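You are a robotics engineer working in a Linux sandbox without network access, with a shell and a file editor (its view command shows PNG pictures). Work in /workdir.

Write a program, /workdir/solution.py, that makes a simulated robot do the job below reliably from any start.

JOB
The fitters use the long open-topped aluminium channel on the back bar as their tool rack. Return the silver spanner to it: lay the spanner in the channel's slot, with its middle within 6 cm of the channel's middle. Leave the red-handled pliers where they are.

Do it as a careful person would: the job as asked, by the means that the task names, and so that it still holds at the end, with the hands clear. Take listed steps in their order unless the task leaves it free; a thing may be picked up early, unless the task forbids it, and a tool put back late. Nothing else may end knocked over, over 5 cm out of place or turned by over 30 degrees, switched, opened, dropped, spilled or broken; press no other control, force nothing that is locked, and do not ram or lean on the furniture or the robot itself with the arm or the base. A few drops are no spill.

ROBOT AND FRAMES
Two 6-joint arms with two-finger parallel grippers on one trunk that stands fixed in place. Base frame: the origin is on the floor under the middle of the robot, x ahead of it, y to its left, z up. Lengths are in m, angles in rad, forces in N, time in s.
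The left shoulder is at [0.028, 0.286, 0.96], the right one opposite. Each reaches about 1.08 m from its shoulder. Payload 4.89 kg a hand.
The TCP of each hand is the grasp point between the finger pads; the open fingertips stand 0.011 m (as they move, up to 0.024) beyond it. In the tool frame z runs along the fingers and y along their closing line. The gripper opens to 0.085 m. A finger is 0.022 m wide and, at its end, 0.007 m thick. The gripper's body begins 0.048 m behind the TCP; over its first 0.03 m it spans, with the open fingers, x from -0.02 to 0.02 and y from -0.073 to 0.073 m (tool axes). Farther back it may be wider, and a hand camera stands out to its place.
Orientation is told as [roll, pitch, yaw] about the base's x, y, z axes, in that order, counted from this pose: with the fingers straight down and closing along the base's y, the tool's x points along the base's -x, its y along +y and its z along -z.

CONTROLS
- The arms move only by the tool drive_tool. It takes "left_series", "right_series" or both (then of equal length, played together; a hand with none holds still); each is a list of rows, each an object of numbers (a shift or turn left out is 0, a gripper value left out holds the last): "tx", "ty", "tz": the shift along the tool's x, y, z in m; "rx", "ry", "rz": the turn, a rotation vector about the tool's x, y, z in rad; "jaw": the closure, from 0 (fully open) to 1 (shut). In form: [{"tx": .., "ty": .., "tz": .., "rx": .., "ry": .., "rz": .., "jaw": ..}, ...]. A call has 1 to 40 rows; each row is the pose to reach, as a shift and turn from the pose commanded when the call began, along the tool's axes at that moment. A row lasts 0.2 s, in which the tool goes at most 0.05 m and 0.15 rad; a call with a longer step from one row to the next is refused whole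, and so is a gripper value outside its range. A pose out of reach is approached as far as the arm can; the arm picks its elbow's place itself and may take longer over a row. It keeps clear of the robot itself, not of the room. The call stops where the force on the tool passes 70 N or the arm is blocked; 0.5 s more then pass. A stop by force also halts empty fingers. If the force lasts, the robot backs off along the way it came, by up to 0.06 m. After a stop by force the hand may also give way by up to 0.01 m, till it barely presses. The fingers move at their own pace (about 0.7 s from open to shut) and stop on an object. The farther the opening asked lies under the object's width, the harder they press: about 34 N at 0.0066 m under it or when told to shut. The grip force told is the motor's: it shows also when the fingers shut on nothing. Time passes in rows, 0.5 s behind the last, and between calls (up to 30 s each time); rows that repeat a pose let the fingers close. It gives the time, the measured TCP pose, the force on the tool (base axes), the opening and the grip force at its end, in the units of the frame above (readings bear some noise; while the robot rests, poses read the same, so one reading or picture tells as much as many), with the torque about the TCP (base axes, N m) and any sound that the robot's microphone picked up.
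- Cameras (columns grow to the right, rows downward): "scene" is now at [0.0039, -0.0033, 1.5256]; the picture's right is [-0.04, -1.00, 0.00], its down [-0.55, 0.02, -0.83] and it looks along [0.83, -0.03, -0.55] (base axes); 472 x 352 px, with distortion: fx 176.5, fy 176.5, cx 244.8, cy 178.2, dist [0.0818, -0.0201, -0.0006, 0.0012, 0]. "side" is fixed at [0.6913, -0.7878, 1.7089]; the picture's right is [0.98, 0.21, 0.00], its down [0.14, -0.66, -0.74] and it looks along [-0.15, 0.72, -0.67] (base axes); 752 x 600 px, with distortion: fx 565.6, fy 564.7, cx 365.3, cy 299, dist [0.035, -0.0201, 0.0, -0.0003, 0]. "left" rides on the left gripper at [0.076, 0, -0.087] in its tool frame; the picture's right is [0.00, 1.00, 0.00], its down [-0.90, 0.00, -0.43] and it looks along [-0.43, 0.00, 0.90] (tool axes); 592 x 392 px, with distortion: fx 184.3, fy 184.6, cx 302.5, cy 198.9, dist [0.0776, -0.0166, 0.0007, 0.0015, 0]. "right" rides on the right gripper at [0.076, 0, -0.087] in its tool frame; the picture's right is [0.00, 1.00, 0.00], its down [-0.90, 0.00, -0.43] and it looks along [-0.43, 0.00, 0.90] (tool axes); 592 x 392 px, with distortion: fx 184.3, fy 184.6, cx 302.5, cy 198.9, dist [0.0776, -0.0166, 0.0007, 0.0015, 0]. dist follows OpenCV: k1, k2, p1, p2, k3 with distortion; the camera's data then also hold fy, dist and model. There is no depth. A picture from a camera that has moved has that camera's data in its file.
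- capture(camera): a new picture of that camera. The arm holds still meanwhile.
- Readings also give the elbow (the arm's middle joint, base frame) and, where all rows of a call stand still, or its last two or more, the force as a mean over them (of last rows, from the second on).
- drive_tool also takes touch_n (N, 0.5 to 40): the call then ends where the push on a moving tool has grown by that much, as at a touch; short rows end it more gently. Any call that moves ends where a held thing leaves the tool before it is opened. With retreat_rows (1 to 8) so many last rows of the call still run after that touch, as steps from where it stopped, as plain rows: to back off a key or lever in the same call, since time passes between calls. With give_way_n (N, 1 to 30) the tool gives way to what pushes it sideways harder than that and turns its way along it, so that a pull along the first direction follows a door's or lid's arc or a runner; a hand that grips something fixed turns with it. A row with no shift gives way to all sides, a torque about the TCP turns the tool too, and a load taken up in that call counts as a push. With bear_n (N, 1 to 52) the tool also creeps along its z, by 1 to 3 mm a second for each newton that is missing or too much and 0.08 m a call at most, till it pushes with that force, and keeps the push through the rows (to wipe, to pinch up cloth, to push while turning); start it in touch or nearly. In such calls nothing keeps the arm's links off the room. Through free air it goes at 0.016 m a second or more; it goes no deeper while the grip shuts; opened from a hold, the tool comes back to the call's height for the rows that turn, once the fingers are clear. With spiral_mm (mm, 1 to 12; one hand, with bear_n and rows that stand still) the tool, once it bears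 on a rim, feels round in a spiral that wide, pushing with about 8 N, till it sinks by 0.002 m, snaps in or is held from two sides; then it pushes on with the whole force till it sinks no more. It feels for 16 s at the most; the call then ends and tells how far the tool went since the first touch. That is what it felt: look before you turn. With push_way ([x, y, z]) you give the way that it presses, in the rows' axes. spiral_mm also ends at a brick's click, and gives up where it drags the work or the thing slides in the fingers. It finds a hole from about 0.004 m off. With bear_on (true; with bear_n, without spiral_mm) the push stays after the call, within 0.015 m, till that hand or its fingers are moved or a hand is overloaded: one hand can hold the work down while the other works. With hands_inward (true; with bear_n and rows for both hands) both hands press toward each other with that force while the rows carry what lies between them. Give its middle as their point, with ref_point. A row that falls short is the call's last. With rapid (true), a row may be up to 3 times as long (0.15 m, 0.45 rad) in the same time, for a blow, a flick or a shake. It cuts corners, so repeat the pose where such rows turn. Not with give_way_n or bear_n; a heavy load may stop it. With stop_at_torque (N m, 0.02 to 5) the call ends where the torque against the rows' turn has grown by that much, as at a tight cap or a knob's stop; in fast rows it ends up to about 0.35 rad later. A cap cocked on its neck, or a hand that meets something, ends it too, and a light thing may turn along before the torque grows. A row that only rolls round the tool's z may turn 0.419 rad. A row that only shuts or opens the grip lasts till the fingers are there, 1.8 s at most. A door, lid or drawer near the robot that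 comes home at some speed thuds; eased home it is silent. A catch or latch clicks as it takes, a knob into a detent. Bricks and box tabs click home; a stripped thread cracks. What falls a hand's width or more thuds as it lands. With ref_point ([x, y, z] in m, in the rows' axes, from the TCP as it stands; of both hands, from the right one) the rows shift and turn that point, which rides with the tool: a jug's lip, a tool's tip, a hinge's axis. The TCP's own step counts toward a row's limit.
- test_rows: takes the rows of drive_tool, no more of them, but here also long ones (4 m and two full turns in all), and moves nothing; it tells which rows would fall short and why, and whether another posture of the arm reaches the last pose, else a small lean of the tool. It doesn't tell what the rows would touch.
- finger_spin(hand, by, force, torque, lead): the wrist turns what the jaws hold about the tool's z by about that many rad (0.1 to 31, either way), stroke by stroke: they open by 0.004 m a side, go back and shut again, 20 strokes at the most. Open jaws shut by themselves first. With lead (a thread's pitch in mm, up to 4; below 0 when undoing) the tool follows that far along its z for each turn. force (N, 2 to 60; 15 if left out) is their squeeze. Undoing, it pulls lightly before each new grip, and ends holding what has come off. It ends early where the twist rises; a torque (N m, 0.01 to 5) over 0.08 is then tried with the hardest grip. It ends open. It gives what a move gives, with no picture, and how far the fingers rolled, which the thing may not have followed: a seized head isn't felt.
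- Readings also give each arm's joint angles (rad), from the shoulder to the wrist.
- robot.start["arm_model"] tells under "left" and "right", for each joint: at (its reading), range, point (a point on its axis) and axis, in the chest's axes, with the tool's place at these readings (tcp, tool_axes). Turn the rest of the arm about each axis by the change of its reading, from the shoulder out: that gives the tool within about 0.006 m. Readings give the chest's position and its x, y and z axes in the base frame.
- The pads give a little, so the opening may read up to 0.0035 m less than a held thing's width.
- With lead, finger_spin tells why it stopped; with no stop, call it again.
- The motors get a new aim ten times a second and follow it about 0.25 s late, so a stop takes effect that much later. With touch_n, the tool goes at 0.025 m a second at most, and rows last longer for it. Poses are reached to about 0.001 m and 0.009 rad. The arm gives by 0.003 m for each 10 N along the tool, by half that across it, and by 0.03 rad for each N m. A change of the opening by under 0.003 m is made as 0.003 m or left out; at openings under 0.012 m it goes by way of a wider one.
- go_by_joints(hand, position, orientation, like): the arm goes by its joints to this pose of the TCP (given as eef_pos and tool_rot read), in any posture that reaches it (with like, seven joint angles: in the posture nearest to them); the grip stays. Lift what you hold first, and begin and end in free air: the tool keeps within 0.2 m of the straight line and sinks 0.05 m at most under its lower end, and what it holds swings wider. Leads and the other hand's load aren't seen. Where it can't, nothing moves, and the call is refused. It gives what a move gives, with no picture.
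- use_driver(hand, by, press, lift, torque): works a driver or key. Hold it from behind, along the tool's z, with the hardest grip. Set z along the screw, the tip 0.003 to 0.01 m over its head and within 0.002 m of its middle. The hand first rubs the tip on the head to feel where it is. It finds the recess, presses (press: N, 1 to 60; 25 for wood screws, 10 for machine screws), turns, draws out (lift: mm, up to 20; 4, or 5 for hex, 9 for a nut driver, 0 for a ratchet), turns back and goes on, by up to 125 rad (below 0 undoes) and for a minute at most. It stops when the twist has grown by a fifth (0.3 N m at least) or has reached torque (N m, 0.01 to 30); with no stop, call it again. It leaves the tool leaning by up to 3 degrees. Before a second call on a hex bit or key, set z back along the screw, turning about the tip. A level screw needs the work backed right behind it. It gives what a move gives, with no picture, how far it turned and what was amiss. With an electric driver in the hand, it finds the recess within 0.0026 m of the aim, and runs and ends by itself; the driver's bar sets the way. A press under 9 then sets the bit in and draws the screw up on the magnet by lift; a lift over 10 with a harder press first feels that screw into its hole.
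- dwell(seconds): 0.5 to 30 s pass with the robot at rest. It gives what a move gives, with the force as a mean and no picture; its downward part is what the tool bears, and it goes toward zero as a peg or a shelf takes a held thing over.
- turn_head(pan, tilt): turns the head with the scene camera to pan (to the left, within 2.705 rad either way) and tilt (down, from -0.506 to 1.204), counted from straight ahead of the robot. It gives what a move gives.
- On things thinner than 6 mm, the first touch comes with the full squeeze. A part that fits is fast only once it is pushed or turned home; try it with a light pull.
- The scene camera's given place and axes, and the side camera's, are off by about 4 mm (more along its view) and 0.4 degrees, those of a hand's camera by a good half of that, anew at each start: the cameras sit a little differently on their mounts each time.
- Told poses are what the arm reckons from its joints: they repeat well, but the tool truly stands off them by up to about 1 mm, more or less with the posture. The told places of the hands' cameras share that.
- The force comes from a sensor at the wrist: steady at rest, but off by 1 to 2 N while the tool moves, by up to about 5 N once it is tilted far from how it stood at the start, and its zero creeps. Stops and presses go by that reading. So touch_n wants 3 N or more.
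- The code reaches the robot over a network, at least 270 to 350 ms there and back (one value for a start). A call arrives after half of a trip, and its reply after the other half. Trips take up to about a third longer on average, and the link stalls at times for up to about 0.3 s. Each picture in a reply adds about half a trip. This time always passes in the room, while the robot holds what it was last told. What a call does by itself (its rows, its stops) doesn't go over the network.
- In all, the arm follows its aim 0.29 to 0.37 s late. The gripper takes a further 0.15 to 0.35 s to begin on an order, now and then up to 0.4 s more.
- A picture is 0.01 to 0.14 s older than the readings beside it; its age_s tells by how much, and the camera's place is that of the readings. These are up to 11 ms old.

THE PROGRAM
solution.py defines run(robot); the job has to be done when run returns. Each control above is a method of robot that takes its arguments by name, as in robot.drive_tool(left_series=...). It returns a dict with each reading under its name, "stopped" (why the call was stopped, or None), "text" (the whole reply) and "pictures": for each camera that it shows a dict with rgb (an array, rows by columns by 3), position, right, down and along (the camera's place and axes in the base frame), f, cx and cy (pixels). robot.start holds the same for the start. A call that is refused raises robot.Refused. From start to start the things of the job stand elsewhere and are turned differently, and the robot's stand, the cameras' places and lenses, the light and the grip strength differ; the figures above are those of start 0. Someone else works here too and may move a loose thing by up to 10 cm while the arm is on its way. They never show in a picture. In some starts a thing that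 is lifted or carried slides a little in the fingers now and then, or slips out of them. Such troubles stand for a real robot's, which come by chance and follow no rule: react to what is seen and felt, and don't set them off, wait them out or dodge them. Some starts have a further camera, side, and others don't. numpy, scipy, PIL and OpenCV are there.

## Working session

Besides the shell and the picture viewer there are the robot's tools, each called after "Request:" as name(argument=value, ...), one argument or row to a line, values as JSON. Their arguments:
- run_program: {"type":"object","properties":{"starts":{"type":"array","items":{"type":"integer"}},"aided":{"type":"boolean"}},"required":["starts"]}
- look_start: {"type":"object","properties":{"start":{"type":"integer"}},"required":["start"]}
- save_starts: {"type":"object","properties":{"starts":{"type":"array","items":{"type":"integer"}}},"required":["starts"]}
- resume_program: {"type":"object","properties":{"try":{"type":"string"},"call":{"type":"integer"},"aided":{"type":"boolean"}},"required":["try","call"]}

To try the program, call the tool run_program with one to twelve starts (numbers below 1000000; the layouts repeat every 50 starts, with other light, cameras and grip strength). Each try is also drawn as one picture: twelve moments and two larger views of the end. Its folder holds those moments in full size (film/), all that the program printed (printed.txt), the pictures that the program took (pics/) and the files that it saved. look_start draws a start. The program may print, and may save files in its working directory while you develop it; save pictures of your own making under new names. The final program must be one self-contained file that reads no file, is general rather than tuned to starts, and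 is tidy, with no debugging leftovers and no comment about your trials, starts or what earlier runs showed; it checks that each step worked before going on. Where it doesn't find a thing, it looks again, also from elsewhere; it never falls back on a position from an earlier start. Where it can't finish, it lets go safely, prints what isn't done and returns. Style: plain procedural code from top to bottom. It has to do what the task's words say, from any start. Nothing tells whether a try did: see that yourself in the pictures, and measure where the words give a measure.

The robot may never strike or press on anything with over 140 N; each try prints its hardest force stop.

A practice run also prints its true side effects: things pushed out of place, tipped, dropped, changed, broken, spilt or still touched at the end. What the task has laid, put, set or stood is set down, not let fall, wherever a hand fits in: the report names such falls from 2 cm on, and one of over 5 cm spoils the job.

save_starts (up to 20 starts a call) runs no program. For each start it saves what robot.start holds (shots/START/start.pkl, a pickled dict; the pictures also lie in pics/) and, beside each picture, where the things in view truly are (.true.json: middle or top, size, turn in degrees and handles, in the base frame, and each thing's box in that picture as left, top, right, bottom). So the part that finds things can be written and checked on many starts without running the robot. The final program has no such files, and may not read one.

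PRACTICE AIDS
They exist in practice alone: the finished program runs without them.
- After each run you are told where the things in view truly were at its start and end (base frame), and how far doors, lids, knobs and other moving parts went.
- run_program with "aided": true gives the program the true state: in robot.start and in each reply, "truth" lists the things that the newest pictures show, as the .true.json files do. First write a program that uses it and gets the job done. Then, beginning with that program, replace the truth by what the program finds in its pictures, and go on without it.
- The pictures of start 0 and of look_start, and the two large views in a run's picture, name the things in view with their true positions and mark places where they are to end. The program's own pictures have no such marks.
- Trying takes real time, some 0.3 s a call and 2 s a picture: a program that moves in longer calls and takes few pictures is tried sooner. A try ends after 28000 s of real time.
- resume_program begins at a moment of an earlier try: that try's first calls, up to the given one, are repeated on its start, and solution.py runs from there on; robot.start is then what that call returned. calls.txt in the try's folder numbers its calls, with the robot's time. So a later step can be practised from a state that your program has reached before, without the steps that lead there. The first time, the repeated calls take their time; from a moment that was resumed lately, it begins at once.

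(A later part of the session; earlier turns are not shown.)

```bash
cd /workdir && cat dev/tail.py && cat runs/005_start52/trace.txt && echo ------- && cat runs/005_start7/trace.txt; ls runs
```

```text
# ---- development logging
import pickle as _pk, time as _tm
_LOG=[]; _F=[]; _T={}
def _fmt(x):
    if isinstance(x,np.ndarray): return np.array2string(x,precision=4,suppress_small=True,max_line_width=200) if x.size<10 else 'arr'
    if isinstance(x,(float,np.floating)): return '%.4f'%x
    if isinstance(x,(tuple,list)): return '('+', '.join(_fmt(i) for i in x[:3])+(' ..' if len(x)>3 else '')+')'
    if isinstance(x,(dict,SimpleNamespace)): return '.'
    return str(x)
def _w(s): _F.append(s)
def _trace(name,extra=None):
    f=globals()[name]
    def g(*a,**k):
        r=f(*a,**k)
        _w('%s(%s) -> %s %s'%(name,', '.join(_fmt(i) for i in a if _fmt(i)!='.'),_fmt(r),extra(a,r) if extra else ''))
        return r
    globals()[name]=g
def _st(a,r):
    j,h=a[0],a[1]; R=j.readings
    return '| t %s tip %s open %s F %s %s'%(R['time_s'],_fmt(hand_pose(j,h).tip),R[h+'_opening'],R[h+'_wrist_force'],(R['stopped'] or '')[:75])
for _n in ('move','set_opening'): _trace(_n,_st)
for _n in ('counter_height','camera_offset','find_channel','find_spanner','inspect','plan_grip','pick_up','slot_misses','lay_in_slot','bare_spot','lies_in_slot','set_down','drag_clear','nudge_into_slot','push_to_middle'):
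    if _n in globals(): _trace(_n)
_trace('refit_channel',lambda a,r:_fmt(a[0].middle)+' %.2f top %.4f'%(np.degrees(a[0].angle),a[0].top))
_trace('see_held',lambda a,r:'grip '+_fmt(a[0].grip.middle)+_fmt(a[0].grip.axes[:,0]))
def take_view(job,hand):
    r=job.robot.capture(camera=hand)
    for t in r.get('truth') or []: _T[t['name']]=t
    st={k:v for k,v in job.readings.items() if k not in('pictures','text','truth')}
    _LOG.append(dict(tag='survey' if job.hand is None else 'close',hand=hand,pic=r['pictures'][hand],truth=dict(_T),state=st,top=job.top,cal=job.calibration))
    s=_T.get('spanner')
    _w('PIC %d %s'%(len(_LOG)-1,hand)+(' TRUE %s %s tilt %s'%(s['centre'],s['yaw'],s['tilt']) if s else ''))
    return make_view(r['pictures'][hand],job.readings[hand+'_opening'])
_run=run
def run(robot):
    t=_tm.process_time()
    try: _run(robot)
    finally:
        _pk.dump(_LOG,open('log.pkl','wb')); open('trace.txt','w').write('\n'.join(_F)+'\n')
        print('pics',len(_LOG),'picks',sum(l.startswith('pick_up') for l in _F),'slips',sum('held thing left' in l for l in _F),'cpu %.0f'%(_tm.process_time()-t))
move(left, [0.52 0.3  1.25], 0.0000, [ 0.   -0.17  0.  ], 0.0850) -> True | t 1.9 tip [0.5201 0.3004 1.2503] open 0.0851 F [0.1, 0.1, -0.7] 
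move(right, [ 0.52 -0.3   1.25], 0.0000, [ 0.   -0.17  0.  ], 0.0850) -> True | t 4.2 tip [ 0.5199 -0.3004  1.2504] open 0.0851 F [-0.2, 0.1, -0.1] 
PIC 0 left TRUE [0.531, -0.058, 1.034] -92.0 tilt 1
PIC 1 right TRUE [0.531, -0.058, 1.034] -92.0 tilt 1
move(left, [0.52 0.16 1.25], 0.0000, [ 0.   -0.17  0.  ], 0.0850) -> True | t 7.1 tip [0.5197 0.1601 1.2499] open 0.0851 F [0.6, 0.7, -0.7] 
move(right, [ 0.52 -0.16  1.25], 0.0000, [ 0.   -0.17  0.  ], 0.0850) -> True | t 9.0 tip [ 0.5208 -0.1593  1.2501] open 0.0851 F [0.1, 0.5, -0.2] 
PIC 2 left TRUE [0.531, -0.058, 1.034] -92.0 tilt 1
PIC 3 right TRUE [0.531, -0.058, 1.034] -92.0 tilt 1
counter_height() -> 1.0322 
counter_height() -> 1.0299 
camera_offset() -> 0.0009 
camera_offset() -> 0.0009 
camera_offset() -> -0.0004 
camera_offset() -> -0.0005 
find_channel((., ., . ..), 1.0310) -> ([ 0.6712 -0.0584  1.031 ], 1.7156) 
find_spanner([0.6264 0.3009 1.3444], 0.3000, (0.0040)) -> (([0.6661 0.2411 1.0242 4.9757 0.     3.1416], 0.2697), ([0.6348 0.2377 1.0438 4.7135 0.     3.1416], 0.2642), ([0.6502 0.2391 1.0316 4.853  0.     0.    ], 0.2496) ..) 
find_spanner([0.6264 0.161  1.3438], 0.3000, (0.0040)) -> (([ 0.5266 -0.061   1.0324  4.6713  0.      0.    ], 0.4033), ([ 0.5232 -0.0635  1.0331  4.6177  0.      3.1416], 0.3680), ([0.644  0.2433 1.0283 4.7205 0.     0.    ], 0.2961) ..) 
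find_spanner([ 0.6276 -0.3011  1.347 ], 0.3000, (0.0040)) -> (([ 0.5304 -0.0591  1.0363  4.661   0.      0.    ], 0.5235), ([ 0.5273 -0.0608  1.0441  4.6408  0.      3.1416], 0.3214), ([ 0.7555 -0.3346  1.0294  4.6917  0.      0.    ], 0.2792) ..) 
find_spanner([ 0.628  -0.1606  1.3457], 0.3000, (0.0040)) -> (([ 0.5305 -0.0587  1.0357  4.663   0.      0.    ], 0.4721), ([ 0.5284 -0.0595  1.043   4.6658  0.      3.1416], 0.3785), ([0.6689 0.112  1.0297 4.72   0.     0.    ], 0.2810) ..) 
move(left, [0.4   0.58  1.251], 0.0000) -> True | t 20.5 tip [0.398  0.5787 1.2523] open 0.0851 F [0.2, -0.4, 0.1] 
move(right, [ 0.5304 -0.0591  1.118 ], 7.8026) -> True | t 24.5 tip [ 0.5299 -0.06    1.118 ] open 0.0851 F [-0.4, 0.5, 0.3] 
PIC 4 right TRUE [0.531, -0.058, 1.034] -92.0 tilt 1
find_spanner([ 0.5304 -0.0591  1.0363  4.661   0.      0.    ], 0.1500, (0.0040, 0.0160, 0.0280)) -> (([ 0.532  -0.0596  1.0356  4.6684  0.0311  0.    ], 0.6884), ([ 0.532  -0.0597  1.0364  4.6679  0.0214  0.    ], 0.6867), ([ 0.5325 -0.0595  1.0426  4.6847  0.0159  3.1416], 0.5163) ..) 
inspect([ 0.5304 -0.0591  1.0363  4.661   0.      0.    ]) -> [ 0.532  -0.0596  1.0356  4.6684  0.0311  0.    ] 
lies_in_slot([ 0.532  -0.0596  1.0356  4.6684  0.0311  0.    ]) -> False 
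plan_grip([ 0.532  -0.0596  1.0356  4.6684  0.0311  0.    ]) -> (0.0000, 0.0290) 
move(right, [ 0.5314 -0.0596  1.0676], 7.8100) -> True | t 28.4 tip [ 0.5315 -0.0594  1.0671] open 0.029 F [-0.3, 0.8, 0.2] 
PIC 5 right TRUE [0.531, -0.058, 1.034] -92.0 tilt 1
move(right, [ 0.5312 -0.0589  1.0607], 7.8065, [0. 0. 0.]) -> True | t 30.4 tip [ 0.5306 -0.0585  1.0608] open 0.029 F [-0.3, 0.0, 0.5] 
move(right, [ 0.5306 -0.0585  1.017 ]) -> False | t 33.8 tip [ 0.531  -0.0588  1.0305] open 0.029 F [-0.2, 0.5, 1.2] stopped in row 13 (right hand): the force on the tool changed by as much as
PIC 6 right TRUE [0.531, -0.058, 1.034] -92.0 tilt 1
set_opening(right, 0) -> None | t 36.6 tip [ 0.5307 -0.0588  1.031 ] open 0.0136 F [-0.7, 0.6, 2.3] 
move(right, [ 0.5307 -0.0588  1.067 ]) -> True | t 38.5 tip [ 0.5306 -0.0588  1.0664] open 0.0136 F [-0.6, 0.5, -0.8] 
pick_up(right, [ 0.532  -0.0596  1.0356  4.6684  0.0311  0.    ], 0.0000, 0.0290) -> True 
move(right, [ 0.5722 -0.0729  1.0665], 7.9912, [-0.0303 -0.0044 -0.    ]) -> True | t 39.9 tip [ 0.5722 -0.0726  1.0662] open 0.0136 F [-0.7, 0.3, -0.5] 
PIC 7 right TRUE [0.573, -0.072, 1.069] -81.0 tilt 1
see_held(right) -> [ 0.573  -0.0724  1.0671 -1.4335  0.0248 -0.0032] grip [ 0.     -0.0008 -0.0009][0.9986 0.0017 0.0527]
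refit_channel([ 0.573  -0.0724  1.0671], [ 0.573  -0.0724  1.0671 -1.4335  0.0248 -0.0032], (0.0000, -0.0200, 0.0200 ..)) -> True [ 0.6767 -0.0576  0.    ] 98.30 top 1.0305
move(right, [ 0.6759 -0.0577  1.0696], 8.0005, [-0.0522 -0.0076 -0.    ]) -> True | t 42.9 tip [ 0.6759 -0.058   1.0697] open 0.0136 F [-0.4, 0.3, -0.4] 
PIC 8 right TRUE [0.677, -0.057, 1.072] -81.0 tilt 2
see_held(right) -> [ 0.6781 -0.0576  1.076  -1.4296 -0.0496 -0.0022] grip [ 0.0002 -0.0022 -0.0063][ 1.      0.007  -0.0026]
refit_channel([ 0.6781 -0.0576  1.076 ], [ 0.6781 -0.0576  1.076  -1.4296 -0.0496 -0.0022]) -> True [ 0.6759 -0.0577  0.    ] 98.08 top 1.0305
slot_misses(right) -> [0.0029 0.0017] 
move(right, [ 0.6737 -0.0578  1.0642], 8.0020, [0.0025 0.0004 0.    ]) -> True | t 44.8 tip [ 0.6741 -0.0578  1.0641] open 0.0136 F [-0.3, 0.5, -0.3] 
PIC 9 right TRUE [0.675, -0.057, 1.067] -81.0 tilt 1
see_held(right) -> [ 0.6759 -0.0579  1.0717 -1.425  -0.0126 -0.0005] grip [ 0.0004 -0.0018 -0.0076][ 0.9999  0.0024 -0.0106]
refit_channel([ 0.6759 -0.0579  1.0717], [ 0.6759 -0.0579  1.0717 -1.425  -0.0126 -0.0005]) -> True [ 0.6755 -0.0577  0.    ] 98.08 top 1.0305
slot_misses(right) -> [0.0014 0.0005] 
move(right, [ 0.6737 -0.0575  1.0629], 7.9975, [0.0105 0.0015 0.    ]) -> True | t 46.8 tip [ 0.6738 -0.0574  1.063 ] open 0.0136 F [-0.3, 0.3, -0.3] 
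PIC 10 right TRUE [0.675, -0.057, 1.066] -81.0 tilt 1
see_held(right) -> [ 0.676  -0.058   1.0701 -1.4355 -0.0044  0.0025] grip [ 0.0008 -0.0021 -0.0071][ 0.9999  0.0039 -0.0114]
refit_channel([ 0.676  -0.058   1.0701], [ 0.676  -0.058   1.0701 -1.4355 -0.0044  0.0025]) -> True [ 0.6759 -0.0577  0.    ] 97.94 top 1.0305
slot_misses(right) -> [0.0005 0.0002] 
move(right, [ 0.6738 -0.0574  1.0435]) -> False | t 49.3 tip [ 0.6738 -0.0574  1.0501] open 0.0 F [-0.3, 0.4, 0.2] stopped in row 5 (right hand): the held thing left the tool; the commanded 
lay_in_slot(right) -> True 
move(right, [ 0.6738 -0.0574  1.0765]) -> True | t 50.9 tip [ 0.6737 -0.0576  1.0764] open 0.0 F [-0.4, 1.0, -0.1] 
move(right, [ 0.6756 -0.0576  1.1175], 1.7075) -> True | t 52.4 tip [ 0.6758 -0.0576  1.1174] open 0.0851 F [-0.7, 0.5, -0.2] 
PIC 11 right TRUE [0.675, -0.057, 1.037] -81.0 tilt 1
find_spanner([ 0.6756 -0.0576  1.0706 -1.4341 -0.0036  0.0025], 0.1500, (0.0040, 0.0160, 0.0280)) -> (([ 0.6756 -0.0583  1.042   4.8608 -0.024   0.    ], 0.5652), ([ 0.6754 -0.0583  1.0399  4.8588  0.0048  0.    ], 0.5642), ([ 0.6756 -0.0576  1.0388  4.8761  0.0886  3.1416], 0.5122) ..) 
refit_channel([ 0.6756 -0.0583  1.042 ], [ 0.6756 -0.0583  1.042   4.8608 -0.024   0.    ]) -> True [ 0.6759 -0.0577  0.    ] 98.08 top 1.0305
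inspect([ 0.6756 -0.0576  1.0706 -1.4341 -0.0036  0.0025]) -> [ 0.6756 -0.0583  1.042   4.8608 -0.024   0.    ] 
lies_in_slot([ 0.6756 -0.0583  1.042   4.8608 -0.024   0.    ]) -> True 
move(right, [ 0.6758 -0.0576  1.1175]) -> True | t 55.2 tip [ 0.6757 -0.0575  1.1177] open 0.0851 F [-0.4, 0.3, -0.1] 
move(right, [ 0.52 -0.3   1.25], 0.0000, [ 0.   -0.17  0.  ], 0.0850) -> True | t 59.4 tip [ 0.5201 -0.3     1.2506] open 0.0851 F [-0.2, 0.0, -0.4] 
move(left, [0.52 0.3  1.25], 0.0000, [ 0.   -0.17  0.  ], 0.0850) -> True | t 63.0 tip [0.5199 0.3002 1.2498] open 0.0851 F [0.4, 0.3, -0.5] 
PIC 12 right TRUE [0.675, -0.057, 1.037] -81.0 tilt 1
PIC 13 left TRUE [0.675, -0.057, 1.037] -81.0 tilt 1
move(right, [ 0.52 -0.16  1.25], 0.0000, [ 0.   -0.17  0.  ], 0.0850) -> True | t 66.0 tip [ 0.5194 -0.1596  1.2503] open 0.0851 F [0.0, 0.5, -0.1] 
move(left, [0.52 0.16 1.25], 0.0000, [ 0.   -0.17  0.  ], 0.0850) -> True | t 67.8 tip [0.5199 0.1602 1.2507] open 0.0851 F [0.4, 0.5, -0.7] 
PIC 14 right TRUE [0.675, -0.057, 1.037] -81.0 tilt 1
PIC 15 left TRUE [0.675, -0.057, 1.037] -81.0 tilt 1
find_channel((., ., . ..), 1.0305) -> ([ 0.671  -0.0583  1.0305], 1.7157) 
-------
move(left, [0.52 0.3  1.25], 0.0000, [ 0.   -0.17  0.  ], 0.0850) -> True | t 1.9 tip [0.52   0.3007 1.2502] open 0.0851 F [0.2, -0.5, 0.7] 
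move(right, [ 0.52 -0.3   1.25], 0.0000, [ 0.   -0.17  0.  ], 0.0850) -> True | t 4.0 tip [ 0.5197 -0.3006  1.2502] open 0.0851 F [-1.5, -0.3, 0.1] 
PIC 0 left TRUE [0.675, 0.162, 1.034] 82.0 tilt 1
PIC 1 right TRUE [0.675, 0.162, 1.034] 82.0 tilt 1
move(left, [0.52 0.16 1.25], 0.0000, [ 0.   -0.17  0.  ], 0.0850) -> True | t 6.6 tip [0.5213 0.1594 1.25  ] open 0.0851 F [0.2, 0.9, -0.4] 
move(right, [ 0.52 -0.16  1.25], 0.0000, [ 0.   -0.17  0.  ], 0.0850) -> True | t 8.2 tip [ 0.5206 -0.1596  1.2494] open 0.0851 F [-1.1, -0.2, 0.2] 
PIC 2 left TRUE [0.675, 0.162, 1.034] 82.0 tilt 1
PIC 3 right TRUE [0.675, 0.162, 1.034] 82.0 tilt 1
counter_height() -> 1.0336 
counter_height() -> 1.0330 
camera_offset() -> 0.0033 
camera_offset() -> 0.0033 
camera_offset() -> 0.0011 
camera_offset() -> 0.0011 
find_channel((., ., . ..), 1.0333) -> ([ 0.8746 -0.2111  1.0333], 1.7213) 
find_spanner([0.6266 0.3037 1.3452], 0.3000, (0.0040)) -> (([0.6708 0.1598 1.0418 1.4769 0.     3.1416], 0.3599), ([0.6723 0.1598 1.0362 1.4407 0.     0.    ], 0.3223), ([0.5192 0.1811 1.0343 2.2383 0.     0.    ], 0.2747) ..) 
find_spanner([0.6281 0.1621 1.3456], 0.3000, (0.0040)) -> (([0.6742 0.159  1.0378 1.4764 0.     3.1416], 0.3528), ([0.673  0.1596 1.0351 1.4361 0.     0.    ], 0.3454), ([0.5336 0.4326 1.0307 1.0459 0.     0.    ], 0.2872) ..) 
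find_spanner([ 0.6278 -0.2992  1.3455], 0.3000, (0.0040)) -> (([ 0.6944 -0.411   1.0382  1.321   0.      3.1416], 0.2663), ([ 0.6956 -0.4128  1.0326  1.2831  0.      0.    ], 0.2634), ([ 0.5373 -0.0712  1.0307  4.1086  0.      0.    ], 0.2555) ..) 
find_spanner([ 0.6279 -0.1577  1.3446], 0.3000, (0.0040)) -> (([0.5899 0.1002 1.0393 1.3639 0.     0.    ], 0.2809), ([0.5966 0.0769 1.0301 1.3807 0.     0.    ], 0.2721), ([0.5949 0.1084 1.0321 1.3891 0.     3.1416], 0.2340) ..) 
move(left, [0.4    0.58   1.2533], 0.0000) -> True | t 19.0 tip [0.4004 0.5798 1.2537] open 0.0851 F [0.2, -1.4, 0.1] 
move(right, [0.6708 0.1598 1.1203], 4.6185) -> True | t 22.9 tip [0.6697 0.1604 1.1206] open 0.0851 F [-1.2, -0.9, 0.2] 
PIC 4 right TRUE [0.675, 0.162, 1.034] 82.0 tilt 1
find_spanner([0.6708 0.1598 1.0418 1.4769 0.     3.1416], 0.1500, (0.0040, 0.0160, 0.0280)) -> (([0.6741 0.1601 1.0394 1.4196 0.0095 0.    ], 0.6669), ([0.6743 0.1603 1.0374 1.4167 0.0421 0.    ], 0.6575), ([0.6743 0.1602 1.0416 1.4336 0.059  3.1416], 0.4784) ..) 
inspect([0.6708 0.1598 1.0418 1.4769 0.     3.1416]) -> [0.6741 0.1601 1.0394 1.4196 0.0095 0.    ] 
lies_in_slot([0.6741 0.1601 1.0394 1.4196 0.0095 0.    ]) -> False 
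plan_grip([0.6741 0.1601 1.0394 1.4196 0.0095 0.    ]) -> (0.0000, 0.0290) 
move(right, [0.6747 0.16   1.0714], 4.5612) -> True | t 26.3 tip [0.6752 0.1591 1.0703] open 0.0287 F [-0.6, -0.6, -0.2] 
PIC 5 right TRUE [0.675, 0.162, 1.034] 82.0 tilt 1
move(right, [0.6752 0.1603 1.0633], 4.5592, [ 0.0084 -0.0124  0.    ]) -> True | t 28.0 tip [0.6754 0.1605 1.0633] open 0.0287 F [0.4, 0.2, -0.1] 
move(right, [0.6754 0.1605 1.0193]) -> False | t 31.6 tip [0.6747 0.1598 1.0309] open 0.0287 F [-1.3, -0.3, 1.8] stopped in row 14 (right hand): the force on the tool changed by as much as
PIC 6 right TRUE [0.675, 0.162, 1.034] 82.0 tilt 1
set_opening(right, 0) -> None | t 34.2 tip [0.6747 0.1602 1.0315] open 0.0136 F [-1.4, 0.1, 2.5] 
move(right, [0.6747 0.1602 1.0675]) -> True | t 35.9 tip [0.6754 0.1605 1.0661] open 0.0136 F [-0.6, -0.3, -1.4] 
pick_up(right, [0.6741 0.1601 1.0394 1.4196 0.0095 0.    ], 0.0000, 0.0290) -> True 
move(right, [ 0.7757 -0.226   1.0669], 4.8646, [ 0.0331  0.005  -0.    ]) -> True | t 40.0 tip [ 0.7735 -0.2271  1.0682] open 0.0136 F [-0.5, -0.4, -1.0] 
PIC 7 right TRUE [0.773, -0.225, 1.071] 99.0 tilt 1
see_held(right) -> [ 0.7737 -0.2294  1.074   1.7185 -0.0332  0.011 ] grip [-0.0021 -0.0001 -0.0058][ 1.     -0.0009 -0.0022]
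refit_channel([ 0.7737 -0.2294  1.074 ], [ 0.7737 -0.2294  1.074   1.7185 -0.0332  0.011 ], (0.0000, -0.0200, 0.0200 ..)) -> True [ 0.8754 -0.211   0.    ] 98.41 top 1.0309
move(right, [ 0.8755 -0.2088  1.0651], 4.8583, [ 0.0044 -0.0448  0.    ]) -> True | t 42.7 tip [ 0.8756 -0.2087  1.065 ] open 0.0136 F [-1.0, 0.1, 0.3] 
PIC 8 right TRUE [0.874, -0.206, 1.067] 99.0 tilt 2
see_held(right) -> [ 0.8752 -0.2094  1.0727  1.7198 -0.0233 -0.0299] grip [-0.0007 -0.0001 -0.0077][ 0.9997 -0.0011 -0.0244]
refit_channel([ 0.8752 -0.2094  1.0727], [ 0.8752 -0.2094  1.0727  1.7198 -0.0233 -0.0299]) -> True [ 0.8754 -0.211   0.    ] 98.20 top 1.0309
slot_misses(right) -> [0.0011 0.001 ] 
move(right, [ 0.8758 -0.2104  1.0632], 4.8544, [-0.0177 -0.048   0.    ]) -> True | t 44.4 tip [ 0.8761 -0.2098  1.0633] open 0.0136 F [-0.5, -0.2, -0.8] 
PIC 9 right TRUE [0.875, -0.208, 1.065] 99.0 tilt 3
see_held(right) -> [ 0.8758 -0.2102  1.0728  1.7173 -0.0176 -0.0289] grip [-0.0006  0.0001 -0.0095][ 0.9992 -0.0019 -0.0408]
refit_channel([ 0.8758 -0.2102  1.0728], [ 0.8758 -0.2102  1.0728  1.7173 -0.0176 -0.0289]) -> True [ 0.8754 -0.211   0.    ] 98.20 top 1.0309
slot_misses(right) -> [0.0004 0.0013] 
move(right, [ 0.8761 -0.2098  1.0439]) -> False | t 47.3 tip [ 0.876  -0.21    1.0495] open 0.0136 F [0.2, 0.2, 0.2] stopped in row 7 (right hand): the force on the tool changed by as much as 
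PIC 10 right TRUE [0.875, -0.208, 1.052] 99.0 tilt 3
see_held(right) -> [ 0.8756 -0.2106  1.0584  1.7129 -0.0088 -0.0289] grip [-0.0007 -0.0001 -0.0089][ 0.9995  0.0021 -0.0317]
refit_channel([ 0.8756 -0.2106  1.0584], [ 0.8756 -0.2106  1.0584  1.7129 -0.0088 -0.0289]) -> True [ 0.875  -0.2111  0.    ] 98.20 top 1.0309
slot_misses(right) -> [0.    0.001] 
set_opening(right, 0.0178) -> None | t 49.6 tip [ 0.8756 -0.2099  1.05  ] open 0.0171 F [-1.4, 0.4, 1.2] 
lay_in_slot(right) -> True 
move(right, [ 0.8756 -0.2099  1.0769]) -> True | t 51.0 tip [ 0.8761 -0.2096  1.0769] open 0.0175 F [-0.3, 0.1, -0.8] 
move(right, [ 0.8756 -0.2106  1.1179], 4.8545) -> True | t 52.9 tip [ 0.8755 -0.211   1.1174] open 0.0851 F [-0.3, 0.2, -0.2] 
PIC 11 right TRUE [0.876, -0.208, 1.037] 99.0 tilt 1
find_spanner([ 0.8756 -0.2106  1.0584  1.7129 -0.0088 -0.0289], 0.1500, (0.0040, 0.0160, 0.0280)) -> (([ 0.876  -0.2099  1.0387  1.7192  0.0248  0.    ], 0.5400), ([ 0.876  -0.21    1.039   1.719   0.0189  0.    ], 0.5375), ([ 0.8771 -0.2091  1.0476  1.7072 -0.0041  3.1416], 0.4299) ..) 
refit_channel([ 0.876  -0.2099  1.0387], [ 0.876  -0.2099  1.0387  1.7192  0.0248  0.    ]) -> True [ 0.8738 -0.2112  0.    ] 98.20 top 1.0309
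inspect([ 0.8756 -0.2106  1.0584  1.7129 -0.0088 -0.0289]) -> [ 0.876  -0.2099  1.0387  1.7192  0.0248  0.    ] 
lies_in_slot([ 0.876  -0.2099  1.0387  1.7192  0.0248  0.    ]) -> True 
move(right, [ 0.8755 -0.211   1.1179]) -> True | t 55.4 tip [ 0.8757 -0.2112  1.1185] open 0.0851 F [-0.8, 0.1, -0.8] 
move(right, [ 0.52 -0.3   1.25], 0.0000, [ 0.   -0.17  0.  ], 0.0850) -> True | t 58.8 tip [ 0.52   -0.2994  1.2509] open 0.0851 F [-0.6, -1.0, -0.5] 
move(left, [0.52 0.3  1.25], 0.0000, [ 0.   -0.17  0.  ], 0.0850) -> True | t 61.3 tip [0.5192 0.2993 1.2499] open 0.0851 F [-0.1, 0.5, -0.1] 
PIC 12 right TRUE [0.876, -0.208, 1.037] 99.0 tilt 1
PIC 13 left TRUE [0.876, -0.208, 1.037] 99.0 tilt 1
move(right, [ 0.52 -0.16  1.25], 0.0000, [ 0.   -0.17  0.  ], 0.0850) -> True | t 63.9 tip [ 0.5201 -0.16    1.2502] open 0.0851 F [-0.8, -0.9, -0.6] 
move(left, [0.52 0.16 1.25], 0.0000, [ 0.   -0.17  0.  ], 0.0850) -> True | t 65.5 tip [0.5195 0.1604 1.2497] open 0.0851 F [-0.1, 0.9, -0.8] 
PIC 14 right TRUE [0.876, -0.208, 1.037] 99.0 tilt 1
PIC 15 left TRUE [0.876, -0.208, 1.037] 99.0 tilt 1
find_channel((., ., . ..), 1.0309) -> ([ 0.8734 -0.2088  1.0309], 1.7217) 
002_start0
003_start0
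003_start3
004_start1
004_start10
004_start13
004_start15
004_start2
004_start4
004_start5
004_start6
004_start7
004_start8
005_start52
005_start7
```

```bash
cd /workdir && sed -n 335,500p dev/main.py
```

```text
    maps = [from_above(view, level_grid(centre + CHANNEL_HEIGHT / 2 * UP, 0, span, span)) for view in views]
    size = len(span)
    bands = []
    for angle in np.radians(np.arange(0, 180, 2)):
        turn = cv2.getRotationMatrix2D((size // 2, size // 2), -np.degrees(angle), 1)
        votes = 0
        for images in maps:
            shade, seen = (cv2.warpAffine(image, turn, (size, size)) for image in images)
            before, after = (np.roll(cv2.blur(shade, (3, 3)), shift, 1) for shift in (11, -11))
            darkness = np.minimum(before, after) - cv2.blur(shade, (9, 3)) - 0.5 * np.abs(before - after)
            votes = votes + np.clip(darkness - 0.1, -0.1, 0.3) * (cv2.blur(seen, (25, 3)) > 0.99)
        votes = cv2.blur(votes, (1, round(CHANNEL_LENGTH / cell)), borderType=cv2.BORDER_CONSTANT)
        for _ in range(2):
            i, j = np.unravel_index(votes.argmax(), votes.shape)
            bands.append((votes[i, j], centre + span[i] * heading(angle) + span[j] * heading(angle + np.pi / 2), angle))
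            votes[:, max(j - 10, 0):j + 11] = -1
    guesses = []
    for _, place, angle in sorted(bands, key=lambda band: -band[0]):
        if all(abs((place - p) @ heading(a + np.pi / 2)) > 0.05 or abs(np.sin(angle - a)) > 0.15 for p, a in guesses):
            guesses.append((place, angle))
    return guesses[:3]


def find_channel(views, top):
    """Middle and angle of the channel, or None unless both its section and its ends show clearly."""
    along = steps(0.7, 0.004)
    inside = np.float32(np.abs(along[:, None] - along) < CHANNEL_LENGTH / 2)
    found, best_gain = None, 40
    for centre, angle in channel_guesses(views, top):
        centres, angles, matches, covers = zip(*(fit_channel(view, centre, angle, along, 0.03, 0.001) for view in views))
        weights = np.clip(np.sum(matches, 1), 1e-3, None) ** 2
        evidence = np.sum(matches, 0) - 0.35 * np.sum(covers, 0)
        gain = inside @ evidence - (1 - inside) @ np.clip(evidence, 0, None)
        likely = along[gain > gain.max() - 1.5]
        if gain.max() > best_gain and np.ptp(likely) < 0.04:
            angle, best_gain = np.average(angles, weights=weights), gain.max()
            found = np.average(centres, 0, weights) + likely.mean() * heading(angle), angle
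    return found


def refit_channel(job, view, near, spanner, shifts=(0,)):
    """Corrects the channel's line from a close view, leaving out what the spanner hides; False if it is not there."""
    hidden = np.zeros_like(view["free"])
    pixels = project(view, on_spanner(spanner, SPANNER_EDGES[0]))
    for parts in ((0,), (1, 2), (3, 4)):
        cv2.fillConvexPoly(hidden, cv2.convexHull(np.int32(pixels[np.isin(SPANNER_PART, parts)])), 1)
    view = {**view, "free": view["free"] * (1 - cv2.dilate(hidden, np.ones((5, 5), np.uint8)))}
    place = channel_coordinates(job, near)[0]
    for shift in shifts:
        centre, angle, match, cover = fit_channel(view, on_channel(job, place, shift, 0), job.angle,
                                                  steps(0.16, 0.004), 0.016, 0.0004)
        if cover.sum() >= 10 and match.sum() > 0.45 * cover.sum():
            job.middle, job.angle = (centre - place * heading(angle)) * [1, 1, 0], angle
            return True
    return False


# ---------------------------------------------------------------- seeing the spanner

def outline(millimetres, height, spacing=2.5):
    """Starts and ends of short even pieces of a line on the spanner, in metres."""
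    points = np.array(millimetres, float)
    run = np.r_[0, np.cumsum(np.linalg.norm(np.diff(points, axis=0), axis=1))]
    at = np.linspace(0, run[-1], int(run[-1] / spacing) + 2)
    ends = np.stack([np.interp(at, run, points[:, 0]), np.interp(at, run, points[:, 1]), height + 0 * at], 1) / 1000
    return np.stack([ends[:-1], ends[1:]])


CIRCLE = np.array([heading(angle)[:2] for angle in np.linspace(0, 2 * np.pi, 25)])
SHANK = np.hstack([outline([(-64, 5.5), (0, 5.2), (40, 5.3), (58, 6.5)], 1, 5),
                   outline([(-64, -6), (0, -6.3), (40, -7.3), (60, -9.7)], 1, 5)])
JAW = np.hstack([outline([(60, 7), (62.5, 10.5), (66, 13), (72, 14.6), (78, 13.5), (83, 10.5)], 0),
                 outline([(82, 10.3), (68.5, 6.7), (67.5, 0.5), (71.8, -7.5), (86, -3.4)], 1),
                 outline([(87, -5.5), (83, -10.2), (78, -12.6), (72, -13.2), (66, -12.2), (63, -10.3)], 0)])
RING = np.hstack([outline(CIRCLE * radius + [-76, -0.5], 3) for radius in (10.8, 6.7)])
SPANNER_EDGES = np.hstack([SHANK, JAW, RING])
# Five parts are scored: the shank, and the crosswise and the lengthwise edges of the jaw and of the ring.
LENGTHWISE = np.abs(SPANNER_EDGES[1] - SPANNER_EDGES[0]).argmax(1) == 0
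SPANNER_PART = np.repeat([-1, 1, 3], [SHANK.shape[1], JAW.shape[1], RING.shape[1]]) + LENGTHWISE
PART_WEIGHTS = np.float32([(SPANNER_PART == part) / (SPANNER_PART == part).sum() for part in range(5)])


def edge_field(shade, free, soft):
    """Edge directions as doubled-angle vectors, so that bright and dark chrome look alike."""
    gx, gy = cv2.Sobel(shade, cv2.CV_32F, 1, 0) / 8, cv2.Sobel(shade, cv2.CV_32F, 0, 1) / 8
    weight = free / (gx * gx + gy * gy + soft * soft)
    return np.dstack([(gx * gx - gy * gy) * weight, 2 * gx * gy * weight])


def blend(parts):
    """One score from those of the parts; the poorest part counts heavily."""
    return (parts[0] + parts.sum(0)) / 9 + parts.min(0) / 3


def part_scores(view, field, poses):
    points = np.einsum("nij,epj->enpi", spanner_axes(poses), SPANNER_EDGES, optimize=True) + poses[:, None, :3]
    first, second = project(view, points)
    du, dv = np.moveaxis(second - first, -1, 0)
    edges = sample(field, (first + second) / 2)
    match = (edges[..., 0] * (dv * dv - du * du) - edges[..., 1] * 2 * du * dv) / (du * du + dv * dv + 1e-9)
    return PART_WEIGHTS @ (match + 0.15 * (1 - sample(view["free"], (first + second) / 2))).T


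def fit_spanner(view, pose, spread):
    """Refines a pose by matching the outline; spread says how far each number may be off. Gives pose and score."""
    random = np.random.default_rng(0)
    edges = edge_field(view["shade"], view["free"], 0.05)
    pixel = np.linalg.norm(pose[:3] - view["position"]) / view["f"]
    for scale, soften in ((1, 0.002), (0.6, 0.0015), (0.3, 0.001), (0.15, 0.0005)):
        field = blur(edges, max(soften / pixel, 0.6))
        for _ in range(4):
            poses = pose + random.normal(size=(200, 6)) * spread * scale * random.uniform(0.1, 0.7, (200, 1))
            poses[0] = pose
            parts = part_scores(view, field, poses)
            best = (parts[0] + parts.sum(0)).argmax()
            pose = poses[best]
    return pose, blend(parts[:, best])


def spanner_guesses(view, centre, reach, count):
    """Level poses at the height of centre at which the outline roughly matches, with their scores."""
    cell, pad = 0.002, 46
    span = steps(reach + pad * cell, cell / 2)
    grid = level_grid(centre, 0, span, span)
    shade, seen = from_above(view, grid)
    field = blur(edge_field(shade, cv2.erode(seen, np.ones((3, 3), np.uint8)), 0.025), 1.5)[::2, ::2]
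    layers = [field @ np.float32([np.cos(angle), -np.sin(angle)]) for angle in np.arange(16) * np.pi / 8]
    grid = grid[::2, ::2][pad:-pad, pad:-pad]
    size = len(grid)
    best, best_yaw = np.full((size, size), -1.0), np.zeros((size, size))
    for yaw in np.radians(np.arange(0, 360, 3)):
        first, second = SPANNER_EDGES @ Rotation.from_euler("z", yaw).as_matrix().T
        directions = np.int32(np.round(np.arctan2(*(second - first).T[1::-1]) * 16 / np.pi)) % 16
        rows, columns = np.int32(np.round((first + second).T[:2] / 2 / cell)) + pad
        parts = np.zeros((5, size, size), np.float32)
        for part, direction, i, j in zip(SPANNER_PART, directions, rows, columns):
            parts[part] += layers[direction][i:i + size, j:j + size]
        score = blend(parts * PART_WEIGHTS.max(1)[:, None, None])
        best_yaw[score > best] = yaw
        best = np.maximum(best, score)
    guesses = []
    for _ in range(count):
        i, j = np.unravel_index(best.argmax(), best.shape)
        guesses.append((np.r_[grid[i, j], best_yaw[i, j], 0, 0], best[i, j]))
        best[max(i - 8, 0):i + 9, max(j - 8, 0):j + 9] = -1
    return guesses


def find_spanner(job, view, centre, reach, heights):
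    """Fitted poses and their scores, best first, for a spanner at one of these heights, either face up."""
    guesses = [guess for height in heights for guess in spanner_guesses(view, at_height(job, centre, height), reach, 4)]
    spread = [0.004, 0.004, 0.004, 0.04, 0.06 * (len(heights) > 1), 0]
    fits = [fit_spanner(view, pose + [0, 0, 0, 0, 0, roll], spread)
            for pose, _ in sorted(guesses, key=lambda guess: -guess[1])[:4] for roll in (0, np.pi)]
    return sorted(fits, key=lambda fit: -fit[1])


# ---------------------------------------------------------------- the steps of the job

def survey(job):
    """Looks over the counter with both hands, from further places if need be, until the channel is found."""
    for ahead, aside in ((0.52, 0.0), (0.62, 0.0), (0.44, 0.0), (0.56, 0.12), (0.56, -0.12)):
        if job.hand:
            rise(job, job.hand, LOOK_HEIGHT)
        order = sorted(HANDS, key=lambda hand: hand != job.hand)
        job.hand = None
```

```bash
cd /workdir && cat runs/005_start52/calls.txt; ls runs/005_start52 runs/005_start52/pics; cat runs/005_start52/printed.txt
```

```text
1 1.9 s drive_tool
2 4.2 s drive_tool
3 4.5 s capture
4 5.1 s capture
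5 7.1 s drive_tool
6 9.0 s drive_tool
7 9.5 s capture
8 10.0 s capture
9 20.5 s drive_tool
10 24.5 s drive_tool
11 24.9 s capture
12 28.4 s drive_tool
13 28.8 s capture
14 30.4 s drive_tool
15 33.8 s drive_tool
16 34.3 s capture
17 36.6 s drive_tool
18 38.5 s drive_tool
19 39.9 s drive_tool
20 40.3 s capture
21 42.9 s drive_tool
22 43.2 s capture
23 44.8 s drive_tool
24 45.2 s capture
25 46.8 s drive_tool
26 47.2 s capture
27 49.3 s drive_tool
28 50.9 s drive_tool
29 52.4 s drive_tool
30 52.8 s capture
31 55.2 s drive_tool
32 59.4 s drive_tool
33 63.0 s drive_tool
34 63.4 s capture
35 63.9 s capture
36 66.0 s drive_tool
37 67.8 s drive_tool
38 68.3 s capture
39 68.9 s capture
runs/005_start52:
calls.txt
film
film.png
log.pkl
pics
printed.txt
solution.py
trace.txt

runs/005_start52/pics:
000_left.json
000_left.png
000_right.json
000_right.png
000_scene.json
000_scene.png
000_side.json
000_side.png
003_left.json
003_left.png
004_right.json
004_right.png
008_left.json
008_left.png
009_right.json
009_right.png
013_right.json
013_right.png
016_right.json
016_right.png
020_right.json
020_right.png
025_right.json
025_right.png
027_right.json
027_right.png
029_right.json
029_right.png
032_right.json
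032_right.png
037_right.json
037_right.png
042_right.json
042_right.png
043_left.json
043_left.png
047_right.json
047_right.png
048_left.json
048_left.png
Done: the spanner lies in the slot, 0.1 cm from the channel's middle.
pics 16 picks 1 slips 1 cpu 11
```

Request:
run_program(
  starts=[0,1,3,4,5,6,8,9,10,11,13,15],
  aided=true,
)

```text
start 0: the program ran to its end; ended at 73 s after 37 calls; force stops 0; side effects: none; picture: runs/006_start0/film.png
truly, at the start (base frame, m): spanner middle [0.554, 0.243, 1.034], turned 87.0 degrees; aluminium channel middle [0.675, -0.11, 1.042], turned 8.0 degrees; pliers middle [0.518, -0.299, 1.038], turned 90.0 degrees; face mask middle [0.692, 0.413, 1.031], its own corners [[0.611, 0.352, 1.031], [0.783, 0.376, 1.031], [0.774, 0.47, 1.031], [0.602, 0.445, 1.032]], 100% lying open
truly, at the end (base frame, m): spanner middle [0.676, -0.112, 1.037], turned 99.0 degrees; aluminium channel middle [0.675, -0.11, 1.042], turned 8.0 degrees; pliers middle [0.518, -0.299, 1.038], turned 90.0 degrees; face mask middle [0.692, 0.413, 1.031], its own corners [[0.611, 0.352, 1.031], [0.783, 0.376, 1.031], [0.774, 0.47, 1.031], [0.602, 0.445, 1.032]], 100% lying open
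Done: the spanner lies in the slot, 0.2 cm from the channel's middle.
pics 15 picks 1 slips 0 cpu 12

start 1: the program ran to its end; ended at 84 s after 49 calls; force stops 0; side effects: none; picture: runs/006_start1/film.png
truly, at the start (base frame, m): spanner middle [0.54, -0.059, 1.034], turned -68.0 degrees; aluminium channel middle [0.675, -0.16, 1.042], turned 8.0 degrees; pliers middle [0.518, -0.349, 1.038], turned 90.0 degrees
truly, at the end (base frame, m): spanner middle [0.675, -0.158, 1.037], turned -81.0 degrees; aluminium channel middle [0.675, -0.16, 1.042], turned 8.0 degrees; pliers middle [0.518, -0.349, 1.038], turned 90.0 degrees; face mask middle [0.692, 0.363, 1.031], its own corners [[0.611, 0.302, 1.031], [0.783, 0.326, 1.031], [0.774, 0.42, 1.031], [0.602, 0.395, 1.032]], 100% lying open
Done: the spanner lies in the slot, 0.1 cm from the channel's middle.
pics 20 picks 2 slips 0 cpu 14

start 3: the program ran to its end; ended at 70 s after 37 calls; force stops 0; side effects: none; picture: runs/006_start3/film.png
truly, at the start (base frame, m): spanner middle [0.539, 0.131, 1.034], turned 114.0 degrees; aluminium channel middle [0.675, -0.11, 1.042], turned 8.0 degrees; pliers middle [0.518, -0.299, 1.038], turned 90.0 degrees
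truly, at the end (base frame, m): spanner middle [0.676, -0.113, 1.037], turned 98.0 degrees; aluminium channel middle [0.676, -0.11, 1.042], turned 8.0 degrees; pliers middle [0.518, -0.299, 1.038], turned 90.0 degrees; face mask middle [0.692, 0.413, 1.031], its own corners [[0.611, 0.352, 1.031], [0.783, 0.376, 1.031], [0.774, 0.47, 1.031], [0.602, 0.445, 1.032]], 100% lying open
Done: the spanner lies in the slot, 0.2 cm from the channel's middle.
pics 15 picks 1 slips 0 cpu 12

start 4: the program ran to its end; ended at 97 s after 50 calls; force stops 0; side effects: none; picture: runs/006_start4/film.png
truly, at the start (base frame, m): spanner middle [0.52, 0.311, 1.034], turned -86.0 degrees; aluminium channel middle [0.675, -0.06, 1.042], turned 8.0 degrees; face mask middle [0.692, 0.463, 1.031], its own corners [[0.611, 0.402, 1.031], [0.783, 0.426, 1.031], [0.774, 0.52, 1.031], [0.602, 0.495, 1.032]], 100% lying open; pliers middle [0.518, -0.249, 1.038], turned 90.0 degrees
truly, at the end (base frame, m): spanner middle [0.675, -0.06, 1.037], turned -81.0 degrees; aluminium channel middle [0.675, -0.06, 1.042], turned 8.0 degrees; pliers middle [0.518, -0.249, 1.038], turned 90.0 degrees; face mask middle [0.692, 0.463, 1.031], its own corners [[0.611, 0.402, 1.031], [0.783, 0.426, 1.031], [0.774, 0.52, 1.031], [0.602, 0.495, 1.032]], 100% lying open
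Done: the spanner lies in the slot, 0.3 cm from the channel's middle.
pics 19 picks 2 slips 1 cpu 14

start 5: the program ran to its end; ended at 84 s after 45 calls; force stops 0; side effects: none; picture: runs/006_start5/film.png
truly, at the start (base frame, m): spanner middle [0.496, 0.273, 1.034], turned -173.0 degrees; aluminium channel middle [0.675, -0.06, 1.042], turned 8.0 degrees; pliers middle [0.518, -0.249, 1.038], turned 90.0 degrees
truly, at the end (base frame, m): spanner middle [0.675, -0.054, 1.037], turned 99.0 degrees; aluminium channel middle [0.675, -0.06, 1.042], turned 8.0 degrees; pliers middle [0.518, -0.249, 1.038], turned 90.0 degrees; face mask middle [0.692, 0.463, 1.031], its own corners [[0.611, 0.402, 1.031], [0.783, 0.426, 1.031], [0.774, 0.52, 1.031], [0.602, 0.495, 1.032]], 100% lying open
Done: the spanner lies in the slot, 0.2 cm from the channel's middle.
pics 18 picks 2 slips 0 cpu 14

start 6: the program ran to its end; ended at 68 s after 36 calls; force stops 0; side effects: none; picture: runs/006_start6/film.png
truly, at the start (base frame, m): spanner middle [0.583, 0.139, 1.034], turned 110.0 degrees; aluminium channel middle [0.825, -0.16, 1.042], turned 8.0 degrees; pliers middle [0.668, -0.349, 1.038], turned 90.0 degrees
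truly, at the end (base frame, m): spanner middle [0.827, -0.157, 1.037], turned 98.0 degrees; aluminium channel middle [0.826, -0.16, 1.042], turned 9.0 degrees; pliers middle [0.668, -0.349, 1.038], turned 90.0 degrees
Done: the spanner lies in the slot, 0.1 cm from the channel's middle.
pics 15 picks 1 slips 0 cpu 12

start 8: the program ran to its end; ended at 69 s after 37 calls; force stops 0; side effects: none; picture: runs/006_start8/film.png
truly, at the start (base frame, m): spanner middle [0.578, 0.238, 1.034], turned 71.0 degrees; aluminium channel middle [0.725, -0.06, 1.042], turned 8.0 degrees; pliers middle [0.568, -0.249, 1.038], turned 90.0 degrees
truly, at the end (base frame, m): spanner middle [0.724, -0.055, 1.037], turned 99.0 degrees; aluminium channel middle [0.725, -0.06, 1.042], turned 8.0 degrees; pliers middle [0.568, -0.249, 1.038], turned 90.0 degrees
Done: the spanner lies in the slot, 0.0 cm from the channel's middle.
pics 15 picks 1 slips 0 cpu 12

start 9: the program ran to its end; ended at 66 s after 38 calls; force stops 0; side effects: none; picture: runs/006_start9/film.png
truly, at the start (base frame, m): spanner middle [0.528, -0.069, 1.034], turned 81.0 degrees; aluminium channel middle [0.675, -0.11, 1.042], turned 8.0 degrees; pliers middle [0.518, -0.299, 1.038], turned 90.0 degrees; face mask middle [0.692, 0.413, 1.031], its own corners [[0.611, 0.352, 1.031], [0.783, 0.376, 1.031], [0.774, 0.47, 1.031], [0.602, 0.445, 1.032]], 100% lying open
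truly, at the end (base frame, m): spanner middle [0.676, -0.11, 1.037], turned 99.0 degrees; aluminium channel middle [0.675, -0.11, 1.042], turned 8.0 degrees; pliers middle [0.518, -0.299, 1.038], turned 90.0 degrees; face mask middle [0.692, 0.413, 1.031], its own corners [[0.611, 0.352, 1.031], [0.783, 0.376, 1.031], [0.774, 0.47, 1.031], [0.602, 0.445, 1.032]], 100% lying open
Done: the spanner lies in the slot, 0.0 cm from the channel's middle.
pics 16 picks 1 slips 0 cpu 12

start 10: the program ran to its end; ended at 81 s after 46 calls; force stops 0; side effects: none; picture: runs/006_start10/film.png
truly, at the start (base frame, m): spanner middle [0.532, -0.062, 1.034], turned -133.0 degrees; aluminium channel middle [0.725, -0.16, 1.042], turned 8.0 degrees; pliers middle [0.568, -0.349, 1.038], turned 90.0 degrees
truly, at the end (base frame, m): spanner middle [0.724, -0.153, 1.037], turned -82.0 degrees; aluminium channel middle [0.724, -0.16, 1.042], turned 8.0 degrees; pliers middle [0.568, -0.349, 1.038], turned 90.0 degrees; face mask middle [0.742, 0.363, 1.031], its own corners [[0.661, 0.302, 1.031], [0.833, 0.326, 1.031], [0.824, 0.42, 1.031], [0.652, 0.395, 1.032]], 100% lying open
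Done: the spanner lies in the slot, 0.1 cm from the channel's middle.
pics 19 picks 2 slips 0 cpu 14

start 11: the program ran to its end; ended at 78 s after 40 calls; force stops 0; side effects: none; picture: runs/006_start11/film.png
truly, at the start (base frame, m): spanner middle [0.472, 0.283, 1.034], turned -129.0 degrees; aluminium channel middle [0.675, -0.06, 1.042], turned 8.0 degrees; pliers middle [0.518, -0.249, 1.038], turned 90.0 degrees
truly, at the end (base frame, m): spanner middle [0.676, -0.06, 1.037], turned -81.0 degrees; aluminium channel middle [0.675, -0.06, 1.042], turned 8.0 degrees; pliers middle [0.518, -0.249, 1.038], turned 90.0 degrees; face mask middle [0.692, 0.463, 1.031], its own corners [[0.611, 0.402, 1.031], [0.783, 0.426, 1.031], [0.774, 0.52, 1.031], [0.602, 0.495, 1.032]], 100% lying open
Done: the spanner lies in the slot, 0.2 cm from the channel's middle.
pics 16 picks 1 slips 0 cpu 12

start 13: the program ran to its end; ended at 82 s after 46 calls; force stops 0; side effects: none; picture: runs/006_start13/film.png
truly, at the start (base frame, m): spanner middle [0.44, 0.044, 1.034], turned -96.0 degrees; aluminium channel middle [0.675, -0.11, 1.042], turned 8.0 degrees; pliers middle [0.518, -0.299, 1.038], turned 90.0 degrees
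truly, at the end (base frame, m): spanner middle [0.677, -0.106, 1.037], turned -84.0 degrees; aluminium channel middle [0.674, -0.11, 1.042], turned 8.0 degrees; pliers middle [0.518, -0.299, 1.038], turned 90.0 degrees; face mask middle [0.692, 0.413, 1.031], its own corners [[0.611, 0.352, 1.031], [0.783, 0.376, 1.031], [0.774, 0.47, 1.031], [0.602, 0.445, 1.032]], 100% lying open
Done: the spanner lies in the slot, 0.2 cm from the channel's middle.
pics 19 picks 2 slips 0 cpu 13

start 15: the program ran to its end; ended at 79 s after 40 calls; force stops 0; side effects: none; picture: runs/006_start15/film.png
truly, at the start (base frame, m): spanner middle [0.497, 0.336, 1.034], turned 94.0 degrees; aluminium channel middle [0.725, -0.06, 1.042], turned 8.0 degrees; pliers middle [0.568, -0.249, 1.038], turned 90.0 degrees; face mask middle [0.742, 0.463, 1.031], its own corners [[0.661, 0.402, 1.031], [0.833, 0.426, 1.031], [0.824, 0.52, 1.031], [0.652, 0.495, 1.032]], 100% lying open
truly, at the end (base frame, m): spanner middle [0.726, -0.058, 1.037], turned 99.0 degrees; aluminium channel middle [0.726, -0.06, 1.042], turned 8.0 degrees; pliers middle [0.568, -0.249, 1.038], turned 90.0 degrees; face mask middle [0.742, 0.463, 1.031], its own corners [[0.661, 0.402, 1.031], [0.833, 0.426, 1.031], [0.824, 0.52, 1.031], [0.652, 0.495, 1.032]], 100% lying open
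Done: the spanner lies in the slot, 0.6 cm from the channel's middle.
pics 16 picks 1 slips 0 cpu 12
```

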